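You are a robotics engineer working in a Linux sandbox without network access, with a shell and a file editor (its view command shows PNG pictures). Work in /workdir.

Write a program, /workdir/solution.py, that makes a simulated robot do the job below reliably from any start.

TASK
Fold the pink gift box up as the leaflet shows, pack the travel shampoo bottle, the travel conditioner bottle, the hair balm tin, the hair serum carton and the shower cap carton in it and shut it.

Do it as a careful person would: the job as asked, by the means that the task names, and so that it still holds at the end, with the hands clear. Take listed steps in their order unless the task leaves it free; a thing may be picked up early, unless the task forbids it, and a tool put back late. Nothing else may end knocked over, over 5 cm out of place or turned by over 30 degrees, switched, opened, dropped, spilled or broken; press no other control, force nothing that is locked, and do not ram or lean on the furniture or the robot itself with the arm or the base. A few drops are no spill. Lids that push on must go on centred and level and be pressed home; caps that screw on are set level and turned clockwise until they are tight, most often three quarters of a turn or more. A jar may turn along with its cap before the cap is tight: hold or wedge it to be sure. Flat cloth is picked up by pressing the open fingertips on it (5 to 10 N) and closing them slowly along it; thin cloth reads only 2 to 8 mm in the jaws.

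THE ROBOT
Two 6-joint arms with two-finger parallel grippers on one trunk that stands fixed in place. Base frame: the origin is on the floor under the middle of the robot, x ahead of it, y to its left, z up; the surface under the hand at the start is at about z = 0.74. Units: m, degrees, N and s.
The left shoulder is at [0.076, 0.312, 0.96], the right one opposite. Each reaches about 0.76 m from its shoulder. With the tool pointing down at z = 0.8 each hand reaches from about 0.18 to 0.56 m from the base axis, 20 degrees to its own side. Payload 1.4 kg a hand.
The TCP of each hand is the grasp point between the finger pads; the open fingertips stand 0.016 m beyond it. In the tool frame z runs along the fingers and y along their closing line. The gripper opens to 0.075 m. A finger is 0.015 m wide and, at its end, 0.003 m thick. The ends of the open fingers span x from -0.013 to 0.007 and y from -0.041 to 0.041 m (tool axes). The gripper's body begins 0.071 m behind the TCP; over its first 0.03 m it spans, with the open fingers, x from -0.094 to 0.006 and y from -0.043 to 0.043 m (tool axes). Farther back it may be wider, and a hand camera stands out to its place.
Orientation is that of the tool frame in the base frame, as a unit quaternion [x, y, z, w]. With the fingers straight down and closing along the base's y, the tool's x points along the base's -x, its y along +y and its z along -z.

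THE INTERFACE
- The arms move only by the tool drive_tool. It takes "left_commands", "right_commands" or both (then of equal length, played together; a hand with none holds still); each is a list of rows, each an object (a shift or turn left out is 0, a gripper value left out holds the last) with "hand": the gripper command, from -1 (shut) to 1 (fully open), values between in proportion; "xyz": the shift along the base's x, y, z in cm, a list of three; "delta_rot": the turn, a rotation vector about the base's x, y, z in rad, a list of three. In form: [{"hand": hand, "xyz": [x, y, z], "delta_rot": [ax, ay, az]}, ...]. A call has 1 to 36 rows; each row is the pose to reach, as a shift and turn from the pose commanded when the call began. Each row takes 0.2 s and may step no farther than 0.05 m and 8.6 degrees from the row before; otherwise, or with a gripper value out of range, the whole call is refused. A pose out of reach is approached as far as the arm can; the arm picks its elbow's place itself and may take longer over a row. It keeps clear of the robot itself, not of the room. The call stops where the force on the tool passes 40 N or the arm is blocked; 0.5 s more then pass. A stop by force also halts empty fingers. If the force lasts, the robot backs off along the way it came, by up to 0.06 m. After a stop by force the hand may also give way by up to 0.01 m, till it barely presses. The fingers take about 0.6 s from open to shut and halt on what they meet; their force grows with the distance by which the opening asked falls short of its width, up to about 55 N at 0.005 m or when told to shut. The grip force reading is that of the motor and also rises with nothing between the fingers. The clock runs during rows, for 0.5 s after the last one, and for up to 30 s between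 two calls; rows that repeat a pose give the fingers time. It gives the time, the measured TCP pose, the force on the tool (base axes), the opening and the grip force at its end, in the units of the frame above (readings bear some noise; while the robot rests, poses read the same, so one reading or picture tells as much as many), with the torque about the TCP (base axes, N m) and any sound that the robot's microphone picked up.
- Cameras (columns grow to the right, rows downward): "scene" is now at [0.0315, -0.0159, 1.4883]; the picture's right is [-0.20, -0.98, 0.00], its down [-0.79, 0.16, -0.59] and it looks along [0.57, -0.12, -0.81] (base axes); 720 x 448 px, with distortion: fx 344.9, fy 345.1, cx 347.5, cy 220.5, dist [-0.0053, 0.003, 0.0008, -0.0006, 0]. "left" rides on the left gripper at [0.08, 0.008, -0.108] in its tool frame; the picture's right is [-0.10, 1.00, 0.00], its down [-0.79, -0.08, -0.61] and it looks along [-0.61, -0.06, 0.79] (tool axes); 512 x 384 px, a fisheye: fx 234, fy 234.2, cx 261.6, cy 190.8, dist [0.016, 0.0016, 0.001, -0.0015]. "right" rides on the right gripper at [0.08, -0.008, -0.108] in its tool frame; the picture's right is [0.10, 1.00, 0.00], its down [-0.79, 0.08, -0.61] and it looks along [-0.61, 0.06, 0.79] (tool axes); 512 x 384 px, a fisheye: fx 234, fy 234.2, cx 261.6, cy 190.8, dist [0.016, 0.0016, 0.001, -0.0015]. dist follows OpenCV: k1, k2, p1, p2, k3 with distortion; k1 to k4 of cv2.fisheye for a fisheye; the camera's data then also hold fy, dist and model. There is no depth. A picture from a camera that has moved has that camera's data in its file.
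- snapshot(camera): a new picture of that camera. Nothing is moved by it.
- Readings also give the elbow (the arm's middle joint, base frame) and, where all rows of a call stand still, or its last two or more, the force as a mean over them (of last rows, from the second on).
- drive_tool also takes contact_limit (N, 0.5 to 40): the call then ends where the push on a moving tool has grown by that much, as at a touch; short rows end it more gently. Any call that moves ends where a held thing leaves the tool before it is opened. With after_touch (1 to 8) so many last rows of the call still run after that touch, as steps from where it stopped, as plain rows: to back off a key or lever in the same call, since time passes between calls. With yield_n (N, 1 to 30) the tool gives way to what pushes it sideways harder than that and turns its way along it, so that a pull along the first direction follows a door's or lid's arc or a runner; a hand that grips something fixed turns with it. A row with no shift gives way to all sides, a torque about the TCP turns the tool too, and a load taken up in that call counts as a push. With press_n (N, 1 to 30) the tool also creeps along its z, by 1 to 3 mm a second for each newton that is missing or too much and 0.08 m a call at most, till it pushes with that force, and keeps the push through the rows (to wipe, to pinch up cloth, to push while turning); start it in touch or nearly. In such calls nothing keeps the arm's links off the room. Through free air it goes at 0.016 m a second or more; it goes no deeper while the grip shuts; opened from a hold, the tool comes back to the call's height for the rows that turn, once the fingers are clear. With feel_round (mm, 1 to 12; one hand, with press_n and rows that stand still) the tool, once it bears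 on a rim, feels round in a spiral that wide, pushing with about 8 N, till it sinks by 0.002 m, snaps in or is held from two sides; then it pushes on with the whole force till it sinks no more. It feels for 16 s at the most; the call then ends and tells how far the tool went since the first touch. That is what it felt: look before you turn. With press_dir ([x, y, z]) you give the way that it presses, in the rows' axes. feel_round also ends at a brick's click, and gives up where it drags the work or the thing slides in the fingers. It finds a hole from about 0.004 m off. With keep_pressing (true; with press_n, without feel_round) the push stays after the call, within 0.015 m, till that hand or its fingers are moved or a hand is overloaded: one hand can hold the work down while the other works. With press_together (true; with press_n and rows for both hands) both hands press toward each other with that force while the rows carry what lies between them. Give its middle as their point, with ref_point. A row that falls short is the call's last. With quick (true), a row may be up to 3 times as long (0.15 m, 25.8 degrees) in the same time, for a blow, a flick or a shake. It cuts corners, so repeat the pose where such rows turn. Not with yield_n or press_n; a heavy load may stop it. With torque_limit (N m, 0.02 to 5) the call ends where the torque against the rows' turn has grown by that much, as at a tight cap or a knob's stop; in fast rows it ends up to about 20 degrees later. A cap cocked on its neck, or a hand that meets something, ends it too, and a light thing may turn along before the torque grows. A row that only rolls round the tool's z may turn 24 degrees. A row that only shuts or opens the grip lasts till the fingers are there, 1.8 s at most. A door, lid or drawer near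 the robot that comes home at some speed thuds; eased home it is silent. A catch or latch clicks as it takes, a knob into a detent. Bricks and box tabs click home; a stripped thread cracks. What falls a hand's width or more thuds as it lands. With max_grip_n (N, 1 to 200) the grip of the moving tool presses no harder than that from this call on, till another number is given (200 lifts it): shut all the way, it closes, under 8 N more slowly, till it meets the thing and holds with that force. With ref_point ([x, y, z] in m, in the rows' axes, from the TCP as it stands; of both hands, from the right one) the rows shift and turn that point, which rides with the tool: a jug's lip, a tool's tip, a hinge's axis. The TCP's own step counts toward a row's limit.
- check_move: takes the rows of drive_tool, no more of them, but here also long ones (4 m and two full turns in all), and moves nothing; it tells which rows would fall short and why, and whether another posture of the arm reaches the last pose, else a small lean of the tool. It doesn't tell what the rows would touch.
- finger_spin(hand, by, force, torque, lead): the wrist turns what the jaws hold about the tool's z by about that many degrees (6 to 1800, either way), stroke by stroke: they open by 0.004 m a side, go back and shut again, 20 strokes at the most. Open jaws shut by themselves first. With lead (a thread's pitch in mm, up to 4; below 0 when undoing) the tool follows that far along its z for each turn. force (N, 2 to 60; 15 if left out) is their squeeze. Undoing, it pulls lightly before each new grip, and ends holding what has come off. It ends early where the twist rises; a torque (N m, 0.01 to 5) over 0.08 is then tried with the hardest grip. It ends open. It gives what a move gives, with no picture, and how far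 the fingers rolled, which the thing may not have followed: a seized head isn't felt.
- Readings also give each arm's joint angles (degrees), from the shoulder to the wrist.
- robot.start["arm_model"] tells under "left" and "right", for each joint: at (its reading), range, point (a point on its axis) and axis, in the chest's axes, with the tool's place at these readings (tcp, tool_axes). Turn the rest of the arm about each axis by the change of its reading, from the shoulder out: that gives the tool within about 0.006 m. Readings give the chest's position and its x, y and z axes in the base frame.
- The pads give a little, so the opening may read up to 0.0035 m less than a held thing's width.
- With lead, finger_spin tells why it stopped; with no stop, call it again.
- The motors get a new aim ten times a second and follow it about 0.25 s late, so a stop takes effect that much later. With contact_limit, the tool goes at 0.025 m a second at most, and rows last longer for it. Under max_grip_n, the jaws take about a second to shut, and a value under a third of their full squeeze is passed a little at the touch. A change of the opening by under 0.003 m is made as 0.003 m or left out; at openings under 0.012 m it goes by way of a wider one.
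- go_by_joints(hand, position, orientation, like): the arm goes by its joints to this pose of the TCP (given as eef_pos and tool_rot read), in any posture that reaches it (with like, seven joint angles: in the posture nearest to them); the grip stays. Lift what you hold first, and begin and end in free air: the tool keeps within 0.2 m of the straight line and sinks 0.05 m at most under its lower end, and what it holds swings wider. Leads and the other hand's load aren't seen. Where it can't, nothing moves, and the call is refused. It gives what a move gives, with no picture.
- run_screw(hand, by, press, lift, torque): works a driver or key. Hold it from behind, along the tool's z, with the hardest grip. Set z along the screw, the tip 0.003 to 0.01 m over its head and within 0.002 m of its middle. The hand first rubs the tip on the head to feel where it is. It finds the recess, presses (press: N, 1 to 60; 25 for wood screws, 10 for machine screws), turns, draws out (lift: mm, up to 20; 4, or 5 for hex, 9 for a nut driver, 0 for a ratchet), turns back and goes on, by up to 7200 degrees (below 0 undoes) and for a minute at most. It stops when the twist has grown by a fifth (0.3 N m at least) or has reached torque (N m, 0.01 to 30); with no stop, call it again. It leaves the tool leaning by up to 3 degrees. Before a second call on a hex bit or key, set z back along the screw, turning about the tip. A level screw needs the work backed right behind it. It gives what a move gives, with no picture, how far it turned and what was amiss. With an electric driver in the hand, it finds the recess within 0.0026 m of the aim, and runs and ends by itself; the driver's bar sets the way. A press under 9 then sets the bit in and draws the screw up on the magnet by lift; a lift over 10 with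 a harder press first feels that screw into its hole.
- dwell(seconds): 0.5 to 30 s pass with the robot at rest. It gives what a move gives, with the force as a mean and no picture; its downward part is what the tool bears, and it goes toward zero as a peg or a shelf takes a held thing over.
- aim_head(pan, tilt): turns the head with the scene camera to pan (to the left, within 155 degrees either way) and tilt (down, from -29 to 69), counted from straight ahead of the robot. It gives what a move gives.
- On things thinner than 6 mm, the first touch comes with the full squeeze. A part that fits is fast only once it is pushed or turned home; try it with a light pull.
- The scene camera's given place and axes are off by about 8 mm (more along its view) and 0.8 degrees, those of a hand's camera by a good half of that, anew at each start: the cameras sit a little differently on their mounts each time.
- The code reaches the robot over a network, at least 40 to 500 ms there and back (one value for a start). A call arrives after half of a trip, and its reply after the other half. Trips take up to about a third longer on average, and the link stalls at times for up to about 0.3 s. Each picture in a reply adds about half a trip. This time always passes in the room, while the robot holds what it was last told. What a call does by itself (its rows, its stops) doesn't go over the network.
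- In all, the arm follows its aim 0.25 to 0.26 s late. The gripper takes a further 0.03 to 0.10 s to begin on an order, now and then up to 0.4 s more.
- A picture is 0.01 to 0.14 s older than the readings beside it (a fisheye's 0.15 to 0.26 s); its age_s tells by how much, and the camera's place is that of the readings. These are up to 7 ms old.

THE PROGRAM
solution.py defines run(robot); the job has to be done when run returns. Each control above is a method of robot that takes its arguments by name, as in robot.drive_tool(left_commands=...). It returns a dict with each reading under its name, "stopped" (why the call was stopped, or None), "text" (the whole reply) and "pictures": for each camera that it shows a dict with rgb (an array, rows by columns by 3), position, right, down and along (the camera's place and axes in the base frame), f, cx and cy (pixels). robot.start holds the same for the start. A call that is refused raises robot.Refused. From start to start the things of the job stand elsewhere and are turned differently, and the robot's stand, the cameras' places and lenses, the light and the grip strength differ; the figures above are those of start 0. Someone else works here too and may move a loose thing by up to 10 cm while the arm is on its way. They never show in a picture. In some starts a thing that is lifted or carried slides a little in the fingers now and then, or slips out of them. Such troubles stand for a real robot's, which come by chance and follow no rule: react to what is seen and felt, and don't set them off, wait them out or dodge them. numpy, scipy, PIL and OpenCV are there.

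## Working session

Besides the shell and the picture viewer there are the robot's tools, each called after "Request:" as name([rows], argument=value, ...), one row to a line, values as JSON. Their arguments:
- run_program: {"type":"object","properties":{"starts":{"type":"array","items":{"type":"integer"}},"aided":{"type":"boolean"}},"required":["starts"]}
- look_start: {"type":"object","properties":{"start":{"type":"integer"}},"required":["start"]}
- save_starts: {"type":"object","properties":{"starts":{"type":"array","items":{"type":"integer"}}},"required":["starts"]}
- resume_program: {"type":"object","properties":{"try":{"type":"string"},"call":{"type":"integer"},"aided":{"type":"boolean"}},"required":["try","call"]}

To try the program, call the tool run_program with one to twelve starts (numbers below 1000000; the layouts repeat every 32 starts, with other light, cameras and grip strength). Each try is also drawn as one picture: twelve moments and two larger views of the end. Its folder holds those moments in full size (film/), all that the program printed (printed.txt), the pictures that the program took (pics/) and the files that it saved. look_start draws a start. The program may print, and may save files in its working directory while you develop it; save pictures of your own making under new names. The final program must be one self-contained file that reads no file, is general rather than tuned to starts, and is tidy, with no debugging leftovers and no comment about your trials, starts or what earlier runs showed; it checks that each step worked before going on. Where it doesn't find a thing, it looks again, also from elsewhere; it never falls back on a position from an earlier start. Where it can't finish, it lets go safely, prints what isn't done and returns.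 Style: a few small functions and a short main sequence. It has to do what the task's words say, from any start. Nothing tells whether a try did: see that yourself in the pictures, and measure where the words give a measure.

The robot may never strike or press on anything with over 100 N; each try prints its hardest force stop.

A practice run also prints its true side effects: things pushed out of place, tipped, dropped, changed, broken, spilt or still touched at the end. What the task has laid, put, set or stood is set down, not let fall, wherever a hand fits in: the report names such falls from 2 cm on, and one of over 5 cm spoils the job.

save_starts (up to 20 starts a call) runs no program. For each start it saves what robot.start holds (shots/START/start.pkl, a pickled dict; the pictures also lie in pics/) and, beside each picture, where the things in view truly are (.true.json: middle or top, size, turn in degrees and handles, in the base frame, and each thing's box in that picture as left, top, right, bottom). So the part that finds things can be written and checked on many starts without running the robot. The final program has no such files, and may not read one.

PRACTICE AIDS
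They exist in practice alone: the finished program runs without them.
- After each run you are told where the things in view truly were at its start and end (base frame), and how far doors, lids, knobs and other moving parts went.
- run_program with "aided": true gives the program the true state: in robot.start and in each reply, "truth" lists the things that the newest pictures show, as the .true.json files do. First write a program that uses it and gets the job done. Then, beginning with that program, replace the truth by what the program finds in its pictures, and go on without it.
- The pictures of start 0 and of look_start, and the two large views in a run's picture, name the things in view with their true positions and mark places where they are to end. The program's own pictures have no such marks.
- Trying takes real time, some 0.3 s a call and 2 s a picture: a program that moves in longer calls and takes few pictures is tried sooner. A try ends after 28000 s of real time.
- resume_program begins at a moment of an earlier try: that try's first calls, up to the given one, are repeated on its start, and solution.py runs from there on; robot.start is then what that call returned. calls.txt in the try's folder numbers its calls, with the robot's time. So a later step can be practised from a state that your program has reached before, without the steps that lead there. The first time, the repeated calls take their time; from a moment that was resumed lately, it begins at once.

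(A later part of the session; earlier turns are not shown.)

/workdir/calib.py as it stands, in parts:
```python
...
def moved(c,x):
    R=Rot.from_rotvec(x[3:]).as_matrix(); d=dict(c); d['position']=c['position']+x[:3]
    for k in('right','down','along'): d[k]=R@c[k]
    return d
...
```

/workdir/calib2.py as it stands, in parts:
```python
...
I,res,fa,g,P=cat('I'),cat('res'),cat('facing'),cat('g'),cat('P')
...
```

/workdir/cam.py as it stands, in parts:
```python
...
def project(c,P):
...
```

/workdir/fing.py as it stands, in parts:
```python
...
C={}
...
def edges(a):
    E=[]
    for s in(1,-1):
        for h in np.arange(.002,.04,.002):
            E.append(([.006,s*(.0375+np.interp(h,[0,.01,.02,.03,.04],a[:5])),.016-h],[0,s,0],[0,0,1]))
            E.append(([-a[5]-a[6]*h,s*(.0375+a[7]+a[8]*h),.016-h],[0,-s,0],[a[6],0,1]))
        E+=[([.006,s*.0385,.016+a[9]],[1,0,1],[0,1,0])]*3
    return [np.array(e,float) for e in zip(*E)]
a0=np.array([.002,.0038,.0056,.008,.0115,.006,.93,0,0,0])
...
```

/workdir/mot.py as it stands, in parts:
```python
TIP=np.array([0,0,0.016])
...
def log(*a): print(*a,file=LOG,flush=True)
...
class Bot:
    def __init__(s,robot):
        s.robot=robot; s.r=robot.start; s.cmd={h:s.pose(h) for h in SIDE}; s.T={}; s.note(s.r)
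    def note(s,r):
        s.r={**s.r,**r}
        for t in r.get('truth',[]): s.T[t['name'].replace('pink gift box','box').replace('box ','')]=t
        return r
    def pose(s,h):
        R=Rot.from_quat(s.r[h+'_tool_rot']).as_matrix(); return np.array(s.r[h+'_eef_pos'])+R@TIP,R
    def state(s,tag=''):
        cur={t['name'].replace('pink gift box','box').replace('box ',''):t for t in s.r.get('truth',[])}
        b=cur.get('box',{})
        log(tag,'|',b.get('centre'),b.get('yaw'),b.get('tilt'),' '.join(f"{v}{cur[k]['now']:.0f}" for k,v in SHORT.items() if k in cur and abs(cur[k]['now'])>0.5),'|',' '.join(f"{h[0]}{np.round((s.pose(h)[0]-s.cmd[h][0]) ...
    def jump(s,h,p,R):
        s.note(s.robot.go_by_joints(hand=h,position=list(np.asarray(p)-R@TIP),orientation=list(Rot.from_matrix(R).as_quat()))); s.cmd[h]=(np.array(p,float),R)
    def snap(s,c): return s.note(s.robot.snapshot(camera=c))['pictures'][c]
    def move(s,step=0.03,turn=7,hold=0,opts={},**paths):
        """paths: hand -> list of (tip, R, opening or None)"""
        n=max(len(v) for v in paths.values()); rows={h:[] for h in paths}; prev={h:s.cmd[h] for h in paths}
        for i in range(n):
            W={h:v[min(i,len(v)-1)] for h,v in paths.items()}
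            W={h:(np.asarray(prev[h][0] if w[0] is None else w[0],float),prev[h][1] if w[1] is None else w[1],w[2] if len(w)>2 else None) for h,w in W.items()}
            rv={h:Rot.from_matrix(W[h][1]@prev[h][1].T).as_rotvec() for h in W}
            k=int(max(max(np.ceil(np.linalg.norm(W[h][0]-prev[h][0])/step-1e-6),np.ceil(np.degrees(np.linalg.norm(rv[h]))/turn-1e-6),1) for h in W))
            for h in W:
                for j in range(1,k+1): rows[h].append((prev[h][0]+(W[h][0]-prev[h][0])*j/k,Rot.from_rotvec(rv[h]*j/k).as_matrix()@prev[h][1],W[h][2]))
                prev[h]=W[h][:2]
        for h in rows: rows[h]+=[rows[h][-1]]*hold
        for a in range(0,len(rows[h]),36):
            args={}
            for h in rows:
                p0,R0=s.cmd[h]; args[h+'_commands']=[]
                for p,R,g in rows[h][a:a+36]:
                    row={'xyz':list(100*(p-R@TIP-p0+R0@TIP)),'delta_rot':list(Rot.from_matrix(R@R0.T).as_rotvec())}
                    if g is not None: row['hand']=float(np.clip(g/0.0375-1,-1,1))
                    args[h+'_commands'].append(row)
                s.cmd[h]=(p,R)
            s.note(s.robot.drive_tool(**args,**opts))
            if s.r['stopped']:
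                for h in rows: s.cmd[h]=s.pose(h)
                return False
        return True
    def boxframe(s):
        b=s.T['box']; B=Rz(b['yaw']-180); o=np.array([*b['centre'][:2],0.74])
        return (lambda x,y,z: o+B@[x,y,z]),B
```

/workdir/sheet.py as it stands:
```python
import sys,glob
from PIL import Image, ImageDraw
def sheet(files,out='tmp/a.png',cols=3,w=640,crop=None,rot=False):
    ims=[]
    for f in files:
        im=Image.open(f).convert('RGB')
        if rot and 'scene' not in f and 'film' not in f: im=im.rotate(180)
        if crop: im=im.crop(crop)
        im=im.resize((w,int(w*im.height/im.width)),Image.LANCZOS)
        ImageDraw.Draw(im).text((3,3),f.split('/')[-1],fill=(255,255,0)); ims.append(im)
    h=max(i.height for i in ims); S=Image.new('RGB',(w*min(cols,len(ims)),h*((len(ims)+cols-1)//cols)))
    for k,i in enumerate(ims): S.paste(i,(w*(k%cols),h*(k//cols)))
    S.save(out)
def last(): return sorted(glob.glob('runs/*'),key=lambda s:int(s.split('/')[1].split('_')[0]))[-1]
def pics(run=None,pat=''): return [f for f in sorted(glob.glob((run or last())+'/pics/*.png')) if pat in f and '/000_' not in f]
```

View /workdir/tmp/a.png

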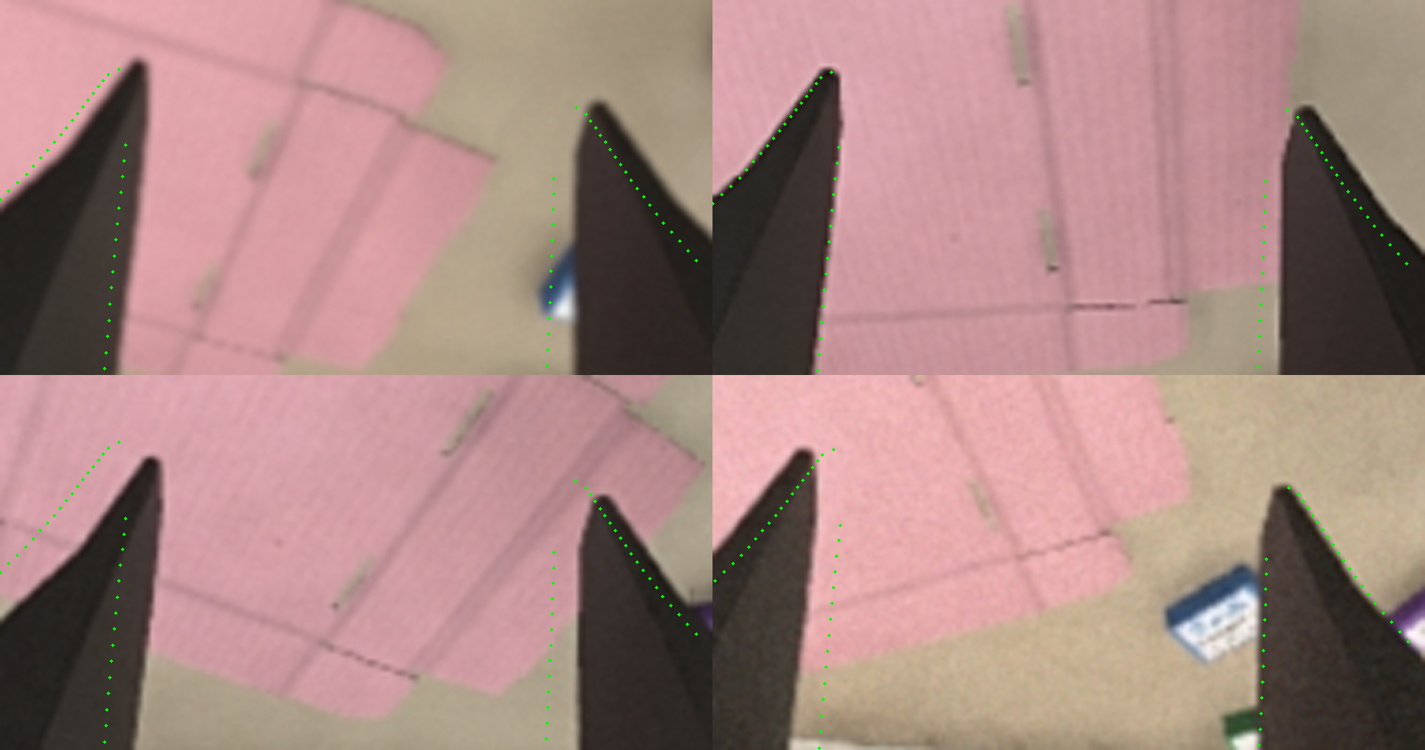

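```bash
cd /workdir; cat > fing2.py <<'E'
from fing import *
def ffit(c,a,x=None,rs=(20,12,6,3,3)):
    L=np.sqrt(cv2.GaussianBlur(c['rgb'].astype(float).mean(2),(0,0),.6)); L=L**2
    W,N,Tn=edges(a); x=np.zeros(6) if x is None else x
    for r in rs:
        cc=moved(c,x); u=project(cc,W); tn=project(cc,W+Tn*1e-3)-u; n=np.c_[-tn[:,1],tn[:,0]]; n/=np.linalg.norm(n,axis=1)[:,None]
        g=((project(cc,W+N*1e-3)-u)*n).sum(1); n*=np.sign(g)[:,None]
        s=np.arange(-r-3,r+3.01,.125); Q=u[:,None]+s[None,:,None]*n[:,None]
        l=map_coordinates(L,[Q[...,1],Q[...,0]],order=1)
        e=(gaussian_filter1d(l,6,order=1,axis=1)*8)[:,24:-24]*(l[:,:-48]<90)*(l[:,48:]>90)
        k=e.argmax(1); ok=(e.max(1)>8)&(k>0)&(k<e.shape[1]-1); T=u+n*s[24:-24][k][:,None]
        f=lambda y:((project(moved(c,y),W)-T)*n).sum(1)[ok]
        x=least_squares(lambda y:np.r_[f(y),y[:3]/.01,y[3:]/.004],x,loss='soft_l1',f_scale=r/6,x_scale=.01).x
    return x,ok,T,n,f(x)
a=a0.copy(); a[:5]=[.002,.0042,.007,.011,.016]
for it in range(3):
    Fs={k:ffit(c,a) for k,c in C.items()}
    Fs={k:v for k,v in Fs.items() if v[1].sum()>65}
    X=np.array([v[0] for v in Fs.values()]); print(len(X),'mean',(X.mean(0)*1000).round(2),'sd',(X.std(0)*1000).round(2),np.median([np.sqrt((v[4]**2).mean()) for v in Fs.values()]))
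    Xm=X.mean(0)*0
    a=least_squares(lambda a:np.concatenate([((project(moved(C[k],v[0]-X.mean(0)),edges(a)[0])-v[2])*v[3]).sum(1)[v[1]] for k,v in Fs.items()]),a,x_scale=.001,loss='soft_l1',f_scale=.5).x; print(a)
for k in [(0,'left'),(0,'right'),(3,'left'),(3,'right')]: x=ffit(C[k],a); print(k,(x[0]*1000).round(1),x[1].sum())
E
time python3 fing2.py | tail -10
```

```text
64 mean [-0.91 -0.12  2.7   0.37 -1.03 -0.16] sd [4.52 3.   5.2  2.43 0.97 1.02] 1.3617039990938533
[ 0.0032  0.0051  0.0068  0.0102  0.0152  0.0038  0.8057 -0.0003  0.0299  0.0005]
64 mean [ 1.22 -0.22  0.01 -0.7  -5.88  0.26] sd [4.35 3.22 5.43 2.71 4.32 3.34] 0.4770656988558357
[0.0032 0.005  0.0066 0.0093 0.0139 0.0057 0.8436 0.0001 0.0299 0.0002]
64 mean [ 0.15 -0.29 -0.01 -1.02 -0.48 -0.03] sd [4.54 3.23 5.28 3.48 0.56 2.42] 0.2943929317807994
[0.0031 0.005  0.0066 0.0091 0.0137 0.0063 0.867  0.0001 0.0377 0.0003]
(0, 'left') [-5.4  2.1  6.8 -1.1  0.5  0.8] 82
(0, 'right') [-0.3 -4.1 -1.8 -0.3  0.1 -2.2] 79
(3, 'left') [ 9.5 -1.3 -2.6 -4.4  0.6  4.5] 79
(3, 'right') [-2.  -1.5  3.  -2.  -0.8  1.6] 81
real	0m37.661s
user	0m40.064s
sys	0m0.189s
```

```bash
cd /workdir
cat > kin.py <<'E'
import numpy as np
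from scipy.spatial.transform import Rotation as Rot
SIDE={'left':1,'right':-1}
LIM=np.array([[-148,173],[-88,118],[14,175],[-88,88],[2,178],[-118,118]],float)
def Rx(a):
    c,s=np.cos(np.radians(a)),np.sin(np.radians(a)); return np.array([[1,0,0],[0,c,-s],[0,s,c]])
def Ry(a):
    c,s=np.cos(np.radians(a)),np.sin(np.radians(a)); return np.array([[c,0,s],[0,1,0],[-s,0,c]])
def Rz(a):
    c,s=np.cos(np.radians(a)),np.sin(np.radians(a)); return np.array([[c,-s,0],[s,c,0],[0,0,1]])
def Rv(v): return Rot.from_rotvec(v,degrees=True).as_matrix()
def fk(hand,q,links=False):
    s=SIDE[hand]; q=np.asarray(q,float)
    if len(q)==7: q=np.delete(q,2)
    H=Rz(-s*q[0])
    sh=np.array([0.06,0.3*s,0.96])+H[:,0]*0.02
    el=sh+H@Ry(q[1])[:,2]*0.264
    w=el+H@Ry(q[1]+q[2]-13.76)[:,2]*0.2523
    C=H@Ry(q[1]+q[2]+q[3]); p6=w+C[:,2]*0.074
    R=C@Rx(-s*(q[4]-90))@Rz(-s*q[5]); p=p6+R@[0.044,0,0.1662]
    return (p,R,[sh,el,w,p6]) if links else (p,R)
def ik(hand,p,R):
    s=SIDE[hand]; d=np.asarray(p)-R@[0.044,0,0.1662]-[0.06,0.3*s,0.96]
    h=np.degrees(np.arctan2(d[1],d[0])); M=Rz(-h)@R
    c,w,r=np.degrees([np.arctan2(M[0,2],M[2,2]),-np.arcsin(np.clip(M[1,2],-1,1)),np.arctan2(M[1,0],M[1,1])]); c%=360
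    x=np.hypot(d[0],d[1])-0.02-0.074*np.sin(np.radians(c)); z=d[2]-0.074*np.cos(np.radians(c))
    k=(x*x+z*z-0.264**2-0.2523**2)/(2*0.264*0.2523)
    if abs(k)>1: return None
    e=np.arccos(k); a=np.degrees(np.arctan2(x,z)-np.arctan2(0.2523*np.sin(e),0.264+0.2523*k)); b=np.degrees(e)+13.76
    return np.array([-s*h,a,b,c-a-b,90-s*w,-s*r])
def margin(hand,p,R):
    q=ik(hand,p,R)
    return -99 if q is None else float(np.min(np.minimum(q-LIM[:,0],LIM[:,1]-q)))
def tool(z,x):
    z=np.asarray(z,float); z=z/np.linalg.norm(z); x=np.asarray(x,float); x=x-z*(x@z); x/=np.linalg.norm(x)
    return np.stack([x,np.cross(z,x),z],1)
def skew(h,q,th):
    p,R,(sh,el,w,p6)=fk(h,q,True); H=Rz(-SIDE[h]*q[0]); g=p6+R[:,2]*0.08
    r=lambda a,b:(a-b)@H[:,0]
    t=np.array([0,(r(el,sh)*17+r(w,sh)*21+r(g,sh)*10)-9,r(w,el)*21+r(g,el)*10-4.7,r(g,w)*10,np.cross(g-p6,[0,0,-7])@(H@Ry(q[1]+q[2]+q[3]))[:,0]*-SIDE[h],0])
    return th[:6]+t*np.r_[0,th[12:16],0]
def true_pose(h,q,th):
    p,R=fk(h,q+skew(h,q,th)); o=np.array([.06,.3*SIDE[h],.96]); Q=Rv(th[6:9])
    return o+Q@(p-o)+th[9:12]/1000,Q@R
def nominal_q(h,p,R,th):
    o=np.array([.06,.3*SIDE[h],.96]); Q=Rv(th[6:9]); q=ik(h,o+Q.T@(p-o-th[9:12]/1000),Q.T@R)
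    return None if q is None else q-skew(h,q-th[:6],th)
E
cat > cal0.py <<'E'
exec(open('calib2.py').read().split('def jac')[0])
exec(open('fing2.py').read().split('a=a0.copy')[0])
A=np.array([0.0031,0.005,0.0066,0.0091,0.0137,0.0063,0.867,0.0001,0.0377,0.0003])
ax=lambda c:np.stack([c['right'],c['down'],c['along']],1)
out={}
for s in (0,3):
  for h in SIDE:
    m=moved(C[s,h],ffit(C[s,h],A)[0]); tip=np.array([0.006,0,0.016]); tipc=ax(m).T@(tip-m['position'])
    G=[f for f in F if f[0]==f'009_start{s}' and f[1]==h]
    def resid(x):
        Rm=Rv(x[16:19])@Rot.from_matrix(ax(C[s,h])).as_matrix(); pm=tip-Rm@tipc+x[19:22]/1000; o=[]
        for f in G:
            p,R=true_pose(h,f[4][2],x); ct=f[2]
            o.append(np.r_[(p+R@(pm+Rm@tipc)-ct['position']-ax(ct)@tipc)*1000,Rot.from_matrix(R@Rm@ax(ct).T).as_rotvec(degrees=True)*2])
        return np.array(o)
    sd=np.r_[[2]*6,1,1,.1,[8]*3,.3,.5,1,2,[.5]*3,[.5]*3]
    x=least_squares(lambda x:np.r_[resid(x).ravel()/.7,x/sd],np.zeros(22)).x
    print(s,h,np.sqrt((resid(x)**2).mean(0)).round(1),x.round(1)); out.setdefault(s,{})[h]=x[:16].round(3).tolist()
open('caldata.py','w').write(f'CAL={out}\n')
E
python3 cal0.py
python3 - <<'E'
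s=open('mot.py').read()
s=s.replace("def __init__(s,robot):\n        s.robot=robot; s.r=robot.start;","def __init__(s,robot,cal):\n        s.th={h:np.array(cal[h]) for h in SIDE}; s.robot=robot; s.r=robot.start;")
s=s.replace("R=Rot.from_quat(s.r[h+'_tool_rot']).as_matrix(); return np.array(s.r[h+'_eef_pos'])+R@TIP,R","""p,R=true_pose(h,ik(h,s.r[h+'_eef_pos'],Rot.from_quat(s.r[h+'_tool_rot']).as_matrix()),s.th[h]); return p+R@TIP,R
    def nom(s,h,p,R):
        q=nominal_q(h,np.asarray(p)-R@TIP,R,s.th[h])
        if q is None or np.any(q<LIM[:,0]) or np.any(q>LIM[:,1]): raise ValueError(f'out of reach {h} {p} {q}')
        return fk(h,q)""")
s=s.replace("s.note(s.robot.go_by_joints(hand=h,position=list(np.asarray(p)-R@TIP),orientation=list(Rot.from_matrix(R).as_quat())));","n=s.nom(h,p,R); s.note(s.robot.go_by_joints(hand=h,position=list(n[0]),orientation=list(Rot.from_matrix(n[1]).as_quat())));")
s=s.replace("p0,R0=s.cmd[h]; args","p0,R0=s.nom(h,*s.cmd[h]); args")
s=s.replace("row={'xyz':list(100*(p-R@TIP-p0+R0@TIP)),'delta_rot':list(Rot.from_matrix(R@R0.T).as_rotvec())}","n=s.nom(h,p,R); row={'xyz':list(100*(n[0]-p0)),'delta_rot':list(Rot.from_matrix(n[1]@R0.T).as_rotvec())}")
s=s.replace("""b=s.T['box']; B=Rz(b['yaw']-180); o=np.array([*b['centre'][:2],0.74])""","""b=s.T['box']; B=Rz(b['yaw']-180); o=np.array([*b['centre'][:2],0.74])""")
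open('mot.py','w').write(s)
E
cat > mk <<'E'
#!/bin/sh
cat kin.py caldata.py mot.py body.py > solution.py && python3 -m py_compile solution.py
E
chmod +x mk
cat > body.py <<'E'
def run(robot):
    b=Bot(robot,CAL[0]); P,B=b.boxframe()
    robot.aim_head(pan=-10,tilt=55)
    # pinch fold of the near side; inner finger is +y of the tool?
    R0=B@tool([0,0,-1],[0,-1,0]); log(B.T@R0)
    def at(x,z,tilt,op,y=0):
        "inner fingertip at (x,z); tilt>0 raises the outer finger"
        R=B@Ry(tilt)@B.T@R0; return (P(x,y,z)-(B@Ry(tilt))[:,0]*op/2,R)
    b.move(right=[(*at(-0.085,0.05,-2,0.065),0.065)])
    b.snap('right')
    b.move(right=[at(-0.085,0.006,-2.2,0.065)],step=0.01); b.state('above')
    b.move(right=[at(-0.085,-0.005,-2.2,0.065)],step=0.003,hold=1); b.state('press')
    b.snap('right')
    b.move(right=[(*at(-0.085,-0.005,-2.2,0.052),0.0)],hold=3,opts=dict(max_grip_n=4)); b.state('squeeze')
    b.snap('right')
    for t in [0,2,4,7,10,14,18,24]:
        op=b.r['right_opening']
        b.move(right=[at(-0.085,-0.005,t,op)],hold=1); b.state(f'tilt {t}')
        if t in(4,14,24): b.snap('right')
E
./mk
```

```text
left position [ 0.0797  0.0079 -0.1074] [0.0007 0.0004 0.0007]
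left right [-0.0976  0.9952  0.0001] [0.001  0.0001 0.0009]
left down [-0.7871 -0.0771 -0.612 ] [0.0006 0.0011 0.0008]
left along [-0.6091 -0.0598  0.7909] [0.0008 0.0008 0.0006]
right position [ 0.0798 -0.0078 -0.1079] [0.0005 0.0005 0.0002]
right right [ 0.0974  0.9953 -0.    ] [0.0011 0.0001 0.0011]
right down [-0.787   0.077  -0.6121] [0.0007 0.0011 0.0009]
right along [-0.6092  0.0597  0.7908] [0.0009 0.0012 0.0007]
[(234.0, 261.6, 190.8), (234.0, 261.6, 190.8), (234.0, 261.6, 190.8), (234.0, 261.6, 190.8), (234.0, 261.6, 190.8)]
0 left [0.7 0.9 0.6 0.3 0.2 0.3] [ 0.6  0.1 -0.2 -0.4  2.4 -1.8  0.1 -0.8 -0.  -6.  -4.6 -2.9  0.   0.   0.7  1.1 -0.1  0.  -0.2  0.   0.3 -0.5]
0 right [0.4 0.7 0.4 0.3 0.4 0.4] [ 0.2 -0.8  0.5 -1.2 -0.4  0.1 -0.3 -0.6  0.  -5.  -1.1 -3.6  0.1 -0.1  0.7  1.6 -0.3 -0.1 -0.  -0.9  0.  -0.2]
3 left [0.7 0.6 0.8 0.6 1.3 0.5] [-0.4  1.6 -0.7  5.1 -0.9 -1.8  0.2 -0.7  0.  18.7  3.5 -0.1  0.  -0.1  0.9 -0.2 -0.3  0.4  0.1 -0.7  0.  -0.3]
3 right [1.7 0.6 2.  0.5 1.  0.3] [ -0.2  -0.6  -0.    5.4  -0.5   0.6   0.1  -2.2  -0.   11.8  -0.5 -17.8   0.2  -0.4   1.2   1.2  -0.1  -0.5   0.2  -0.2  -0.2  -0.3]
```

Request:
run_program(starts=[0], aided=true)

```text
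start 0: the program ran to its end; ended at 20 s after 19 calls; force stops 0; side effects: care box right side is still touched; picture: runs/010_start0/film.png
truly, at the start (base frame, m): pink gift box middle [0.461, -0.174, 0.741], turned 164.0 degrees; travel shampoo bottle middle [0.52, 0.21, 0.75], turned -56.0 degrees; pink gift box inside top [0.461, -0.176, 0.743], turned 164.0 degrees; travel conditioner bottle middle [0.324, 0.156, 0.75], turned 165.0 degrees; hair balm tin middle [0.475, 0.343, 0.75], turned 72.0 degrees; hair serum carton middle [0.641, 0.108, 0.75], turned 29.0 degrees; shower cap carton middle [0.51, 0.11, 0.749], turned -103.0 degrees; pink gift box right side middle [0.35, -0.141, 0.741], turned to 0.0 degrees (shut 90.0, open 0.0); pink gift box right front ear middle [0.381, -0.034, 0.741], turned to -0.0 degrees (shut 90.0, open 0.0); pink gift box right back ear middle [0.319, -0.248, 0.741], turned to 0.0 degrees (shut 90.0, open 0.0); pink gift box front wall middle [0.492, -0.067, 0.741], turned to -0.0 degrees (shut 90.0, open 0.0); pink gift box wall top middle [0.5, -0.04, 0.741], turned to -0.0 degrees (shut 90.0, open 0.0); pink gift box inner wall middle [0.508, -0.014, 0.741], turned to 0.0 degrees (shut 90.0, open 0.0); pink gift box back wall middle [0.43, -0.281, 0.741], turned to -0.0 degrees (shut 90.0, open 0.0); pink gift box right lid wing middle [0.298, -0.356, 0.741], turned to 0.0 degrees (shut 90.0, open 0.0); pink gift box left side middle [0.573, -0.207, 0.741], turned to 0.0 degrees (shut 90.0, open 0.0)
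truly, at the end (base frame, m): pink gift box middle [0.477, -0.182, 0.741], turned 162.0 degrees; travel shampoo bottle middle [0.52, 0.21, 0.75], turned -56.0 degrees; pink gift box inside top [0.476, -0.184, 0.743], turned 162.0 degrees; travel conditioner bottle middle [0.324, 0.156, 0.75], turned 165.0 degrees; hair balm tin middle [0.475, 0.343, 0.75], turned 72.0 degrees; hair serum carton middle [0.641, 0.108, 0.75], turned 29.0 degrees; shower cap carton middle [0.51, 0.11, 0.749], turned -103.0 degrees; pink gift box right side middle [0.366, -0.147, 0.741], turned to -0.0 degrees (shut 90.0, open 0.0); pink gift box right front ear middle [0.4, -0.04, 0.742], turned to 0.1 degrees (shut 90.0, open 0.0); pink gift box right back ear middle [0.333, -0.253, 0.742], turned to 0.1 degrees (shut 90.0, open 0.0); pink gift box front wall middle [0.51, -0.076, 0.742], turned to 0.0 degrees (shut 90.0, open 0.0); pink gift box back wall middle [0.443, -0.288, 0.741], turned to 0.0 degrees (shut 90.0, open 0.0); pink gift box wall top middle [0.519, -0.049, 0.742], turned to -0.0 degrees (shut 90.0, open 0.0); pink gift box inner wall middle [0.527, -0.023, 0.742], turned to -0.0 degrees (shut 90.0, open 0.0); pink gift box left side middle [0.587, -0.217, 0.742], turned to 0.0 degrees (shut 90.0, open 0.0); pink gift box right lid wing middle [0.309, -0.36, 0.742], turned to 0.0 degrees (shut 90.0, open 0.0)
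truly, parts that move: pink gift box right side turns from 90 (shut) to 0 (open) degrees: 0 at the start, 0 to 0.9 on the way, -0 at the end; pink gift box right front ear turns from 90 (shut) to 0 (open) degrees: -0 at the start, -0 to 0.1 on the way, 0.1 at the end; pink gift box right back ear turns from 90 (shut) to 0 (open) degrees: 0 at the start, 0 to 0.1 on the way, 0.1 at the end; pink gift box front wall turns from 90 (shut) to 0 (open) degrees: -0 at the start, -0 to -0 on the way, 0 at the end; pink gift box wall top turns from 90 (shut) to 0 (open) degrees: -0 at the start, -0 to -0 on the way, -0 at the end; pink gift box inner wall turns from 90 (shut) to 0 (open) degrees: 0 at the start, 0 to 0 on the way, -0 at the end; pink gift box back wall turns from 90 (shut) to 0 (open) degrees: -0 at the start, -0 to -0 on the way, 0 at the end; pink gift box right lid wing turns from 90 (shut) to 0 (open) degrees: 0 at the start, 0 to 0 on the way, 0 at the end
```

```bash
cd /workdir; cat > show <<'E'
#!/usr/bin/env python3
import sys,re,argparse
from sheet import *
p=argparse.ArgumentParser(); p.add_argument('-r'); p.add_argument('-c'); p.add_argument('-w',type=int,default=480); p.add_argument('-n',type=int,default=4); p.add_argument('-p',default=''); p.add_argument('-q',action='store_true'); p.add_argument('-s',default=':'); p.add_argument('-x')
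a=p.parse_args(); run='runs/'+a.r if a.r else last()
if not a.q:
    t=open(run+'/log.txt').read()
    if a.x=='l': t=re.sub(r'l\[.*?o[\d.]+ ','',t)
    if a.x=='r': t=re.sub(r'r\[.*?o[\d.]+ ','',t)
    print(re.sub(r' +',' ',t))
f=eval(f'pics(run,a.p)[{a.s}]')
if f: sheet(f,cols=a.n,w=a.w,rot=True,crop=eval(a.c) if a.c else None); print(len(f),'pics')
E
chmod +x show; ./show -x l -c 150,130,350,280 -n 3 -w 500
```

```text
[[ 0. -1. 0.]
 [-1. 0. 0.]
 [ 0. 0. -1.]]
above | [0.461, -0.174, 0.741] 164.0 0 | r[-0.1 0.8 2.4] F[1.4, 0.1, 0.3] o64.9 
press | [0.461, -0.174, 0.741] 164.0 0 | r[0.5 1.1 7.6] F[-1.6, 0.1, 3.7] o64.9 
squeeze | [0.465, -0.175, 0.741] 163.0 0 RS1 | r[-2.3 2.2 7.7] F[-2.7, -0.7, 5.3] o44.9 
tilt 0 | [0.47, -0.178, 0.741] 163.0 0 | r[2. 2.3 7.5] F[-2.0, -1.1, 4.8] o0.0 
tilt 2 | [0.475, -0.181, 0.741] 163.0 0 | r[-9.8 4. 7.6] F[-3.1, -0.5, 3.0] o0.0 
tilt 4 | [0.477, -0.182, 0.741] 162.0 0 | r[-7.7 3.1 7.6] F[-2.0, 0.4, 2.3] o0.0 
tilt 7 | [0.477, -0.182, 0.741] 162.0 0 | r[-7.6 3.1 7.4] F[-1.5, 1.0, 2.7] o0.0 
tilt 10 | [0.477, -0.182, 0.741] 162.0 0 | r[-7.4 2.8 7.5] F[-1.0, 0.4, 2.6] o0.0 
tilt 14 | [0.477, -0.182, 0.741] 162.0 0 | r[-7.6 2.7 7.6] F[-1.5, 0.4, 3.4] o0.0 
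tilt 18 | [0.477, -0.182, 0.741] 162.0 0 | r[-7.7 2.9 8. ] F[-0.2, 0.1, 2.1] o0.0 
tilt 24 | [0.477, -0.182, 0.741] 162.0 0 | r[-7.8 2.6 7.8] F[-2.2, -0.2, 3.0] o0.0 

6 pics
```

View /workdir/tmp/a.png

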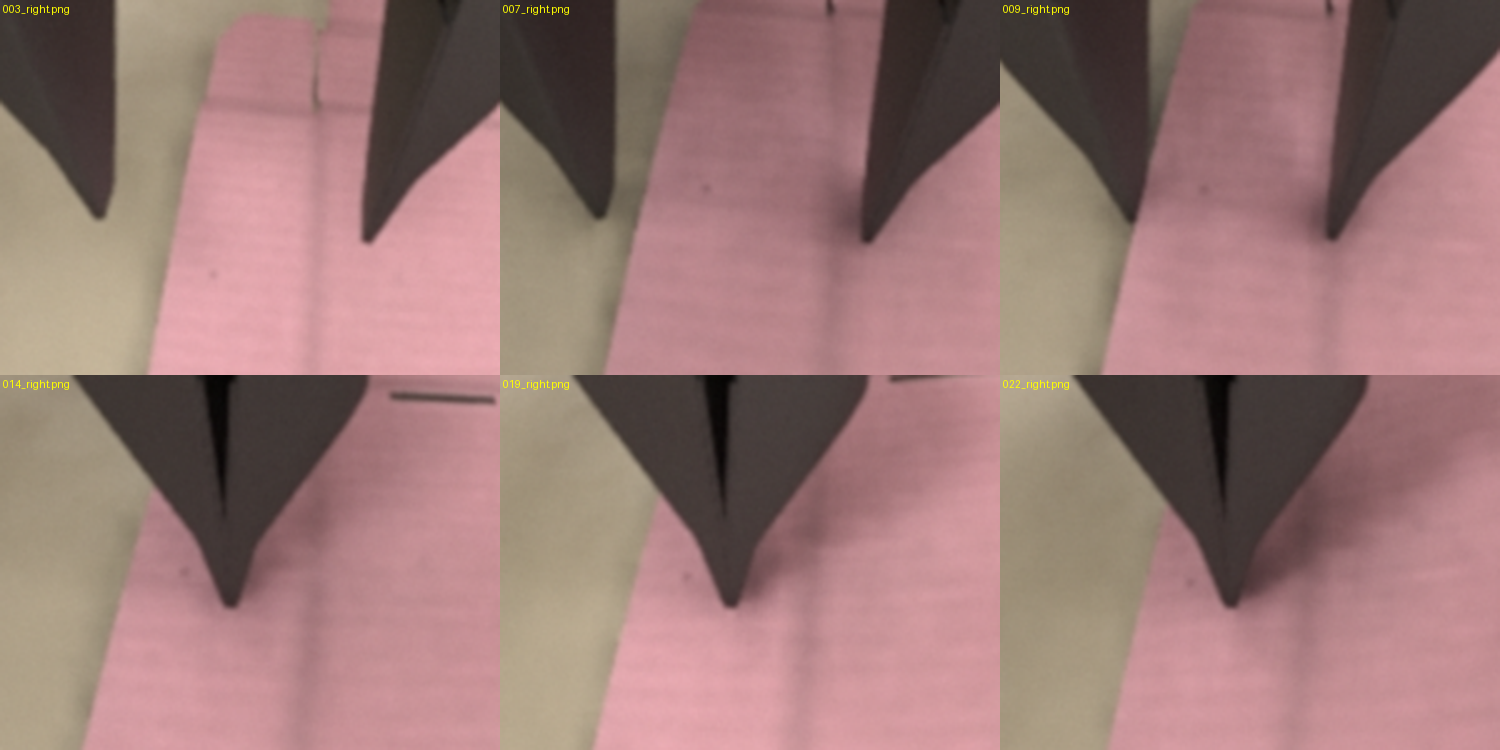

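```bash
cd /workdir; cat > body.py <<'E'
def run(robot):
    b=Bot(robot,CAL[0]); P,B=b.boxframe()
    robot.aim_head(pan=-10,tilt=55)
    R0=B@tool([0,0,-1],[0,-1,0])
    def at(x,z,tilt,op,y=0):
        R=B@Ry(tilt)@B.T@R0; return (P(x,y,z)-(B@Ry(tilt))[:,0]*op/2,R)
    b.move(right=[(*at(-0.075,0.05,-2,0.073),0.073)])
    b.snap('right')
    b.move(right=[at(-0.075,0.006,-2.2,0.073)],step=0.01); b.state('above')
    b.move(right=[at(-0.075,-0.02,-2.2,0.073)],step=0.005,hold=1); b.state('press')
    b.snap('right')
    b.move(right=[(None,None,0.0)],hold=3,opts=dict(max_grip_n=2)); b.state('squeeze')
    b.move(right=[(None,None)],hold=3); b.state('squeeze')
    b.snap('right')
    for t in [0,2,4,7,10,14,18,24]:
        op=b.r['right_opening']
        b.move(right=[at(-0.075,-0.02,t,op)],hold=1); b.state(f'tilt {t}')
        if t in(4,14,24): b.snap('right')
E
./mk
```

```text
(no output)
```

Request:
run_program(starts=[0], aided=true)

```text
start 0: the program ran to its end; ended at 25 s after 20 calls; force stops 0; side effects: care box is still touched; picture: runs/011_start0/film.png
truly, at the start (base frame, m): pink gift box middle [0.461, -0.174, 0.741], turned 164.0 degrees; travel shampoo bottle middle [0.52, 0.21, 0.75], turned -56.0 degrees; pink gift box inside top [0.461, -0.176, 0.743], turned 164.0 degrees; travel conditioner bottle middle [0.324, 0.156, 0.75], turned 165.0 degrees; hair balm tin middle [0.475, 0.343, 0.75], turned 72.0 degrees; hair serum carton middle [0.641, 0.108, 0.75], turned 29.0 degrees; shower cap carton middle [0.51, 0.11, 0.749], turned -103.0 degrees; pink gift box right side middle [0.35, -0.141, 0.741], turned to 0.0 degrees (shut 90.0, open 0.0); pink gift box right front ear middle [0.381, -0.034, 0.741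], turned to -0.0 degrees (shut 90.0, open 0.0); pink gift box right back ear middle [0.319, -0.248, 0.741], turned to 0.0 degrees (shut 90.0, open 0.0); pink gift box front wall middle [0.492, -0.067, 0.741], turned to -0.0 degrees (shut 90.0, open 0.0); pink gift box wall top middle [0.5, -0.04, 0.741], turned to -0.0 degrees (shut 90.0, open 0.0); pink gift box inner wall middle [0.508, -0.014, 0.741], turned to 0.0 degrees (shut 90.0, open 0.0); pink gift box back wall middle [0.43, -0.281, 0.741], turned to -0.0 degrees (shut 90.0, open 0.0); pink gift box right lid wing middle [0.298, -0.356, 0.741], turned to 0.0 degrees (shut 90.0, open 0.0); pink gift box left side middle [0.573, -0.207, 0.741], turned to 0.0 degrees (shut 90.0, open 0.0)
truly, at the end (base frame, m): pink gift box middle [0.453, -0.169, 0.741], turned 165.0 degrees; travel shampoo bottle middle [0.52, 0.21, 0.75], turned -56.0 degrees; pink gift box inside top [0.452, -0.171, 0.743], turned 165.0 degrees; travel conditioner bottle middle [0.324, 0.156, 0.75], turned 165.0 degrees; hair balm tin middle [0.475, 0.343, 0.75], turned 72.0 degrees; hair serum carton middle [0.641, 0.108, 0.75], turned 29.0 degrees; shower cap carton middle [0.51, 0.11, 0.749], turned -103.0 degrees; pink gift box right side middle [0.341, -0.139, 0.742], turned to 0.1 degrees (shut 90.0, open 0.0); pink gift box right front ear middle [0.371, -0.03, 0.742], turned to 0.0 degrees (shut 90.0, open 0.0); pink gift box right back ear middle [0.312, -0.245, 0.742], turned to 0.0 degrees (shut 90.0, open 0.0); pink gift box front wall middle [0.482, -0.062, 0.742], turned to 0.0 degrees (shut 90.0, open 0.0); pink gift box back wall middle [0.423, -0.277, 0.742], turned to 0.0 degrees (shut 90.0, open 0.0); pink gift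 box wall top middle [0.49, -0.035, 0.742], turned to -0.0 degrees (shut 90.0, open 0.0); pink gift box inner wall middle [0.497, -0.009, 0.742], turned to -0.0 degrees (shut 90.0, open 0.0); pink gift box left side middle [0.565, -0.2, 0.742], turned to 0.0 degrees (shut 90.0, open 0.0); pink gift box left front ear middle [0.595, -0.092, 0.742], turned to -0.0 degrees (shut 90.0, open 0.0)
truly, parts that move: pink gift box right side turns from 90 (shut) to 0 (open) degrees: 0 at the start, 0 to 6.3 on the way, 0.1 at the end; pink gift box right front ear turns from 90 (shut) to 0 (open) degrees: -0 at the start, -0 to -0 on the way, 0 at the end; pink gift box right back ear turns from 90 (shut) to 0 (open) degrees: 0 at the start, 0 to 0 on the way, 0 at the end; pink gift box front wall turns from 90 (shut) to 0 (open) degrees: -0 at the start, -0 to -0 on the way, 0 at the end; pink gift box wall top turns from 90 (shut) to 0 (open) degrees: -0 at the start, -0 to -0 on the way, -0 at the end; pink gift box inner wall turns from 90 (shut) to 0 (open) degrees: 0 at the start, 0 to 0 on the way, -0 at the end; pink gift box back wall turns from 90 (shut) to 0 (open) degrees: -0 at the start, -0 to -0 on the way, 0 at the end; pink gift box right lid wing turns from 90 (shut) to 0 (open) degrees: 0 at the start, 0 to 0 on the way, 0 at the end
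```

```bash
cd /workdir; ./show -x l -c 150,130,350,280 -n 3 -w 400
```

```text
above | [0.461, -0.174, 0.741] 164.0 0 | r[0.3 0.6 2.5] F[-0.2, 0.3, 0.2] o75.0 
press | [0.461, -0.174, 0.741] 164.0 0 | r[ 0.3 1.2 21.8] F[-2.1, -0.5, 11.9] o75.0 
squeeze | [0.461, -0.174, 0.741] 164.0 0 | r[ 0.6 1. 21.8] F[-3.6, -0.4, 12.4] o72.4 
squeeze | [0.461, -0.174, 0.741] 164.0 0 | r[ 0.6 1. 21.8] F[-1.7, -0.9, 12.5] o72.4 
tilt 0 | [0.46, -0.173, 0.741] 164.0 0 | r[ 3. -0.1 20.7] F[-3.4, 1.1, 11.8] o66.5 
tilt 2 | [0.46, -0.173, 0.741] 164.0 0 RS3 | r[ 0.3 0.7 20.8] F[-3.4, 0.6, 11.8] o66.5 
tilt 4 | [0.46, -0.173, 0.741] 164.0 0 RS6 | r[ 0.4 0.8 21.2] F[-2.4, 0.9, 11.1] o66.3 
tilt 7 | [0.459, -0.173, 0.741] 164.0 0 | r[ 4.6 -0.1 20.3] F[-0.7, -1.5, 7.4] o53.7 
tilt 10 | [0.457, -0.172, 0.741] 164.0 0 | r[ 5.1 0.2 20.2] F[0.5, 0.9, 10.8] o36.7 
tilt 14 | [0.456, -0.171, 0.741] 164.0 0 | r[ 2.8 1.5 20.2] F[1.0, 0.1, 7.8] o20.7 
tilt 18 | [0.453, -0.169, 0.741] 165.0 0 | r[ 0.4 3. 18.9] F[-2.0, 0.3, 7.9] o0.0 
tilt 24 | [0.453, -0.169, 0.741] 165.0 0 | r[-7.3 4.4 21.9] F[-0.9, 0.7, 5.0] o0.0 

6 pics
```

```bash
cd /workdir; cat > body.py <<'E'
def run(robot):
    b=Bot(robot,CAL[0]); P,B=b.boxframe()
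    robot.aim_head(pan=-10,tilt=55)
    RL=tool([0.45,-0.5,-0.8],[-1,0,0])
    b.move(left=[(P(0.0,0.07,0.1),RL,0.0)],right=[(P(-0.15,-0.04,0.15),B@tool([0,0,-1],[0,-1,0]))])
    b.move(left=[(P(0.0,0.07,0.01),RL)]); b.move(left=[(P(0.0,0.07,-0.02),RL)],step=0.005); b.state('hold')
    R0=B@tool([0,0,-1],[0,-1,0]); op=0.04
    def at(x,z,lean,y=-0.04):
        "outer fingertip's inner edge at (x,z)"
        Q=B@Ry(-lean); return (P(x,y,z)+Q[:,0]*op/2,Q@B.T@R0)
    L=20
    b.move(right=[(*at(-0.148,0.03,L),op)])
    b.move(right=[at(-0.148,-0.002,L)],step=0.005); b.state('down')
    b.snap('right')
    b.move(right=[at(-0.135,-0.002,L)],step=0.003); b.state('push')
    def arc(a,r=0.043): return at(-0.0915-r*np.cos(np.radians(a)),r*np.sin(np.radians(a)),L)
    for a in [3,6,9,12,16,20,25,30]:
        b.move(right=[arc(a)]); b.state(f'arc {a}')
        if a in(9,20,30): b.snap('right')
    b.move(right=[at(-0.15,0.02,L)],step=0.005); b.state('free'); b.snap('right')
    b.move(right=[(None,None)],hold=10); b.state('free')
E
./mk
```

```text
(no output)
```

Request:
run_program(starts=[0], aided=true)

```text
start 0: the program ran to its end; ended at 26 s after 22 calls; force stops 0; side effects: care box is still touched; picture: runs/012_start0/film.png
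truly, at the start (base frame, m): pink gift box middle [0.461, -0.174, 0.741], turned 164.0 degrees; travel shampoo bottle middle [0.52, 0.21, 0.75], turned -56.0 degrees; pink gift box inside top [0.461, -0.176, 0.743], turned 164.0 degrees; travel conditioner bottle middle [0.324, 0.156, 0.75], turned 165.0 degrees; hair balm tin middle [0.475, 0.343, 0.75], turned 72.0 degrees; hair serum carton middle [0.641, 0.108, 0.75], turned 29.0 degrees; shower cap carton middle [0.51, 0.11, 0.749], turned -103.0 degrees; pink gift box right side middle [0.35, -0.141, 0.741], turned to 0.0 degrees (shut 90.0, open 0.0); pink gift box right front ear middle [0.381, -0.034, 0.741], turned to -0.0 degrees (shut 90.0, open 0.0); pink gift box right back ear middle [0.319, -0.248, 0.741], turned to 0.0 degrees (shut 90.0, open 0.0); pink gift box front wall middle [0.492, -0.067, 0.741], turned to -0.0 degrees (shut 90.0, open 0.0); pink gift box wall top middle [0.5, -0.04, 0.741], turned to -0.0 degrees (shut 90.0, open 0.0); pink gift box inner wall middle [0.508, -0.014, 0.741], turned to 0.0 degrees (shut 90.0, open 0.0); pink gift box back wall middle [0.43, -0.281, 0.741], turned to -0.0 degrees (shut 90.0, open 0.0); pink gift box right lid wing middle [0.298, -0.356, 0.741], turned to 0.0 degrees (shut 90.0, open 0.0); pink gift box left side middle [0.573, -0.207, 0.741], turned to 0.0 degrees (shut 90.0, open 0.0)
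truly, at the end (base frame, m): pink gift box middle [0.467, -0.182, 0.741], turned 163.0 degrees; pink gift box inside top [0.466, -0.183, 0.743], turned 163.0 degrees; travel conditioner bottle middle [0.324, 0.156, 0.75], turned 165.0 degrees; hair balm tin middle [0.475, 0.343, 0.75], turned 72.0 degrees; hair serum carton middle [0.641, 0.108, 0.75], turned 29.0 degrees; shower cap carton middle [0.51, 0.11, 0.749], turned -103.0 degrees; pink gift box front wall middle [0.5, -0.076, 0.742], turned to 0.0 degrees (shut 90.0, open 0.0); pink gift box right side middle [0.356, -0.147, 0.742], turned to 0.0 degrees (shut 90.0, open 0.0); pink gift box wall top middle [0.509, -0.049, 0.742], turned to -0.0 degrees (shut 90.0, open 0.0); pink gift box right back ear middle [0.323, -0.253, 0.742], turned to 0.0 degrees (shut 90.0, open 0.0); pink gift box inner wall middle [0.517, -0.023, 0.742], turned to -0.0 degrees (shut 90.0, open 0.0); pink gift box right front ear middle [0.39, -0.04, 0.742], turned to 0.0 degrees (shut 90.0, open 0.0); pink gift box left front ear middle [0.611, -0.109, 0.742], turned to 0.0 degrees (shut 90.0, open 0.0); pink gift box left side middle [0.578, -0.217, 0.742], turned to 0.0 degrees (shut 90.0, open 0.0); pink gift box back wall middle [0.434, -0.288, 0.741], turned to 0.0 degrees (shut 90.0, open 0.0); pink gift box right lid wing middle [0.3, -0.36, 0.742], turned to 0.0 degrees (shut 90.0, open 0.0)
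truly, parts that move: pink gift box right side turns from 90 (shut) to 0 (open) degrees: 0 at the start, 0 to 0 on the way, 0 at the end; pink gift box right front ear turns from 90 (shut) to 0 (open) degrees: -0 at the start, -0 to -0 on the way, 0 at the end; pink gift box right back ear turns from 90 (shut) to 0 (open) degrees: 0 at the start, 0 to 0 on the way, 0 at the end; pink gift box front wall turns from 90 (shut) to 0 (open) degrees: -0 at the start, -0 to -0 on the way, 0 at the end; pink gift box wall top turns from 90 (shut) to 0 (open) degrees: -0 at the start, -0 to -0 on the way, -0 at the end; pink gift box inner wall turns from 90 (shut) to 0 (open) degrees: 0 at the start, 0 to 0 on the way, -0 at the end; pink gift box back wall turns from 90 (shut) to 0 (open) degrees: -0 at the start, -0 to -0 on the way, 0 at the end; pink gift box right lid wing turns from 90 (shut) to 0 (open) degrees: 0 at the start, 0 to 0 on the way, 0 at the end
```

```bash
cd /workdir; ./show -x l -c 150,130,350,280 -n 5 -w 360
```

```text
hold | [0.467, -0.182, 0.741] 163.0 0 | r[ 0.2 0.8 -0.3] F[0.2, 0.3, 0.1] o75.0 
down | [0.467, -0.182, 0.741] 163.0 0 | r[0.4 0.8 2.5] F[-1.0, -0.3, 2.9] o39.9 
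push | [0.467, -0.182, 0.741] 163.0 0 | r[-10.3 3.5 1.7] F[-5.7, 2.7, 7.4] o40.1 
arc 3 | [0.467, -0.182, 0.741] 163.0 0 | r[-4. 0.3 -0. ] F[-0.6, -0.1, -0.5] o39.9 
arc 6 | [0.467, -0.182, 0.741] 163.0 0 | r[-3.5 0.4 -2.3] F[0.1, -0.2, -0.7] o39.9 
arc 9 | [0.467, -0.182, 0.741] 163.0 0 | r[-2.8 1.5 -2.6] F[0.1, -0.3, 0.2] o39.9 
arc 12 | [0.467, -0.182, 0.741] 163.0 0 | r[-2.5 1.4 -2.6] F[-0.2, -0.5, -0.5] o39.9 
arc 16 | [0.467, -0.182, 0.741] 163.0 0 | r[-2.7 1.5 -2.8] F[0.5, -0.3, -1.1] o39.9 
arc 20 | [0.467, -0.182, 0.741] 163.0 0 | r[-2. 1.4 -2.9] F[-0.6, 0.6, -0.1] o39.9 
arc 25 | [0.467, -0.182, 0.741] 163.0 0 | r[-2. 2.6 -2.2] F[1.4, 0.7, -0.5] o39.9 
arc 30 | [0.467, -0.182, 0.741] 163.0 0 | r[-2.6 0.5 -3.1] F[0.1, 0.0, -0.7] o39.9 
free | [0.467, -0.182, 0.741] 163.0 0 | r[ 0.6 -0.2 -0.7] F[1.3, 0.2, -0.8] o39.9 
free | [0.467, -0.182, 0.741] 163.0 0 | r[ 0.4 -0.3 -0.9] F[0.4, 0.2, 0.6] o39.9 

5 pics
```

View /workdir/tmp/a.png

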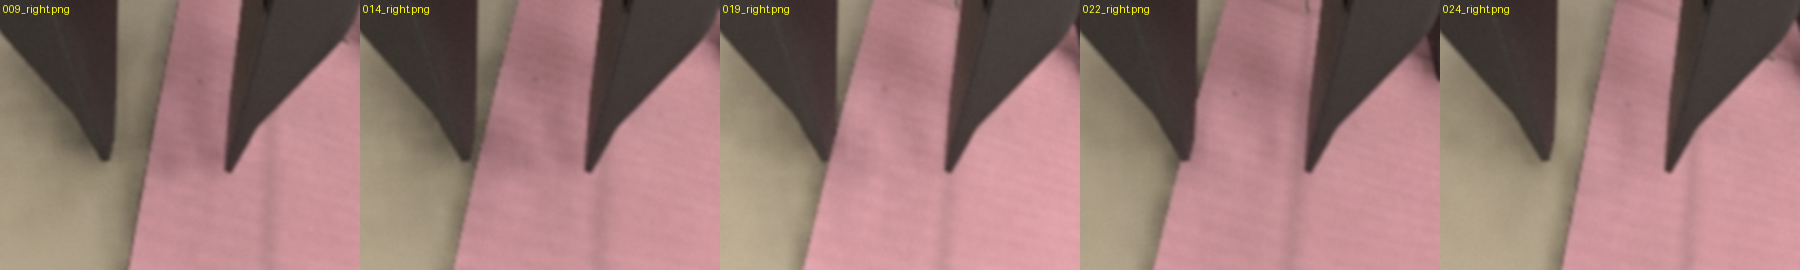

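```bash
cd /workdir; python3 - <<'E'
s=open('body.py').read()
s=s.replace("b.state('hold')","b.state('hold'); P,B=b.boxframe()")
s=s.replace("b.move(right=[at(-0.148,-0.002,L)],step=0.005)","b.move(right=[at(-0.145,-0.001,L)],step=0.005)").replace("at(-0.135,-0.002,L)","at(-0.131,0.0,L)").replace("r=0.043","r=0.040")
open('body.py','w').write(s)
E
./mk
```

```text
(no output)
```

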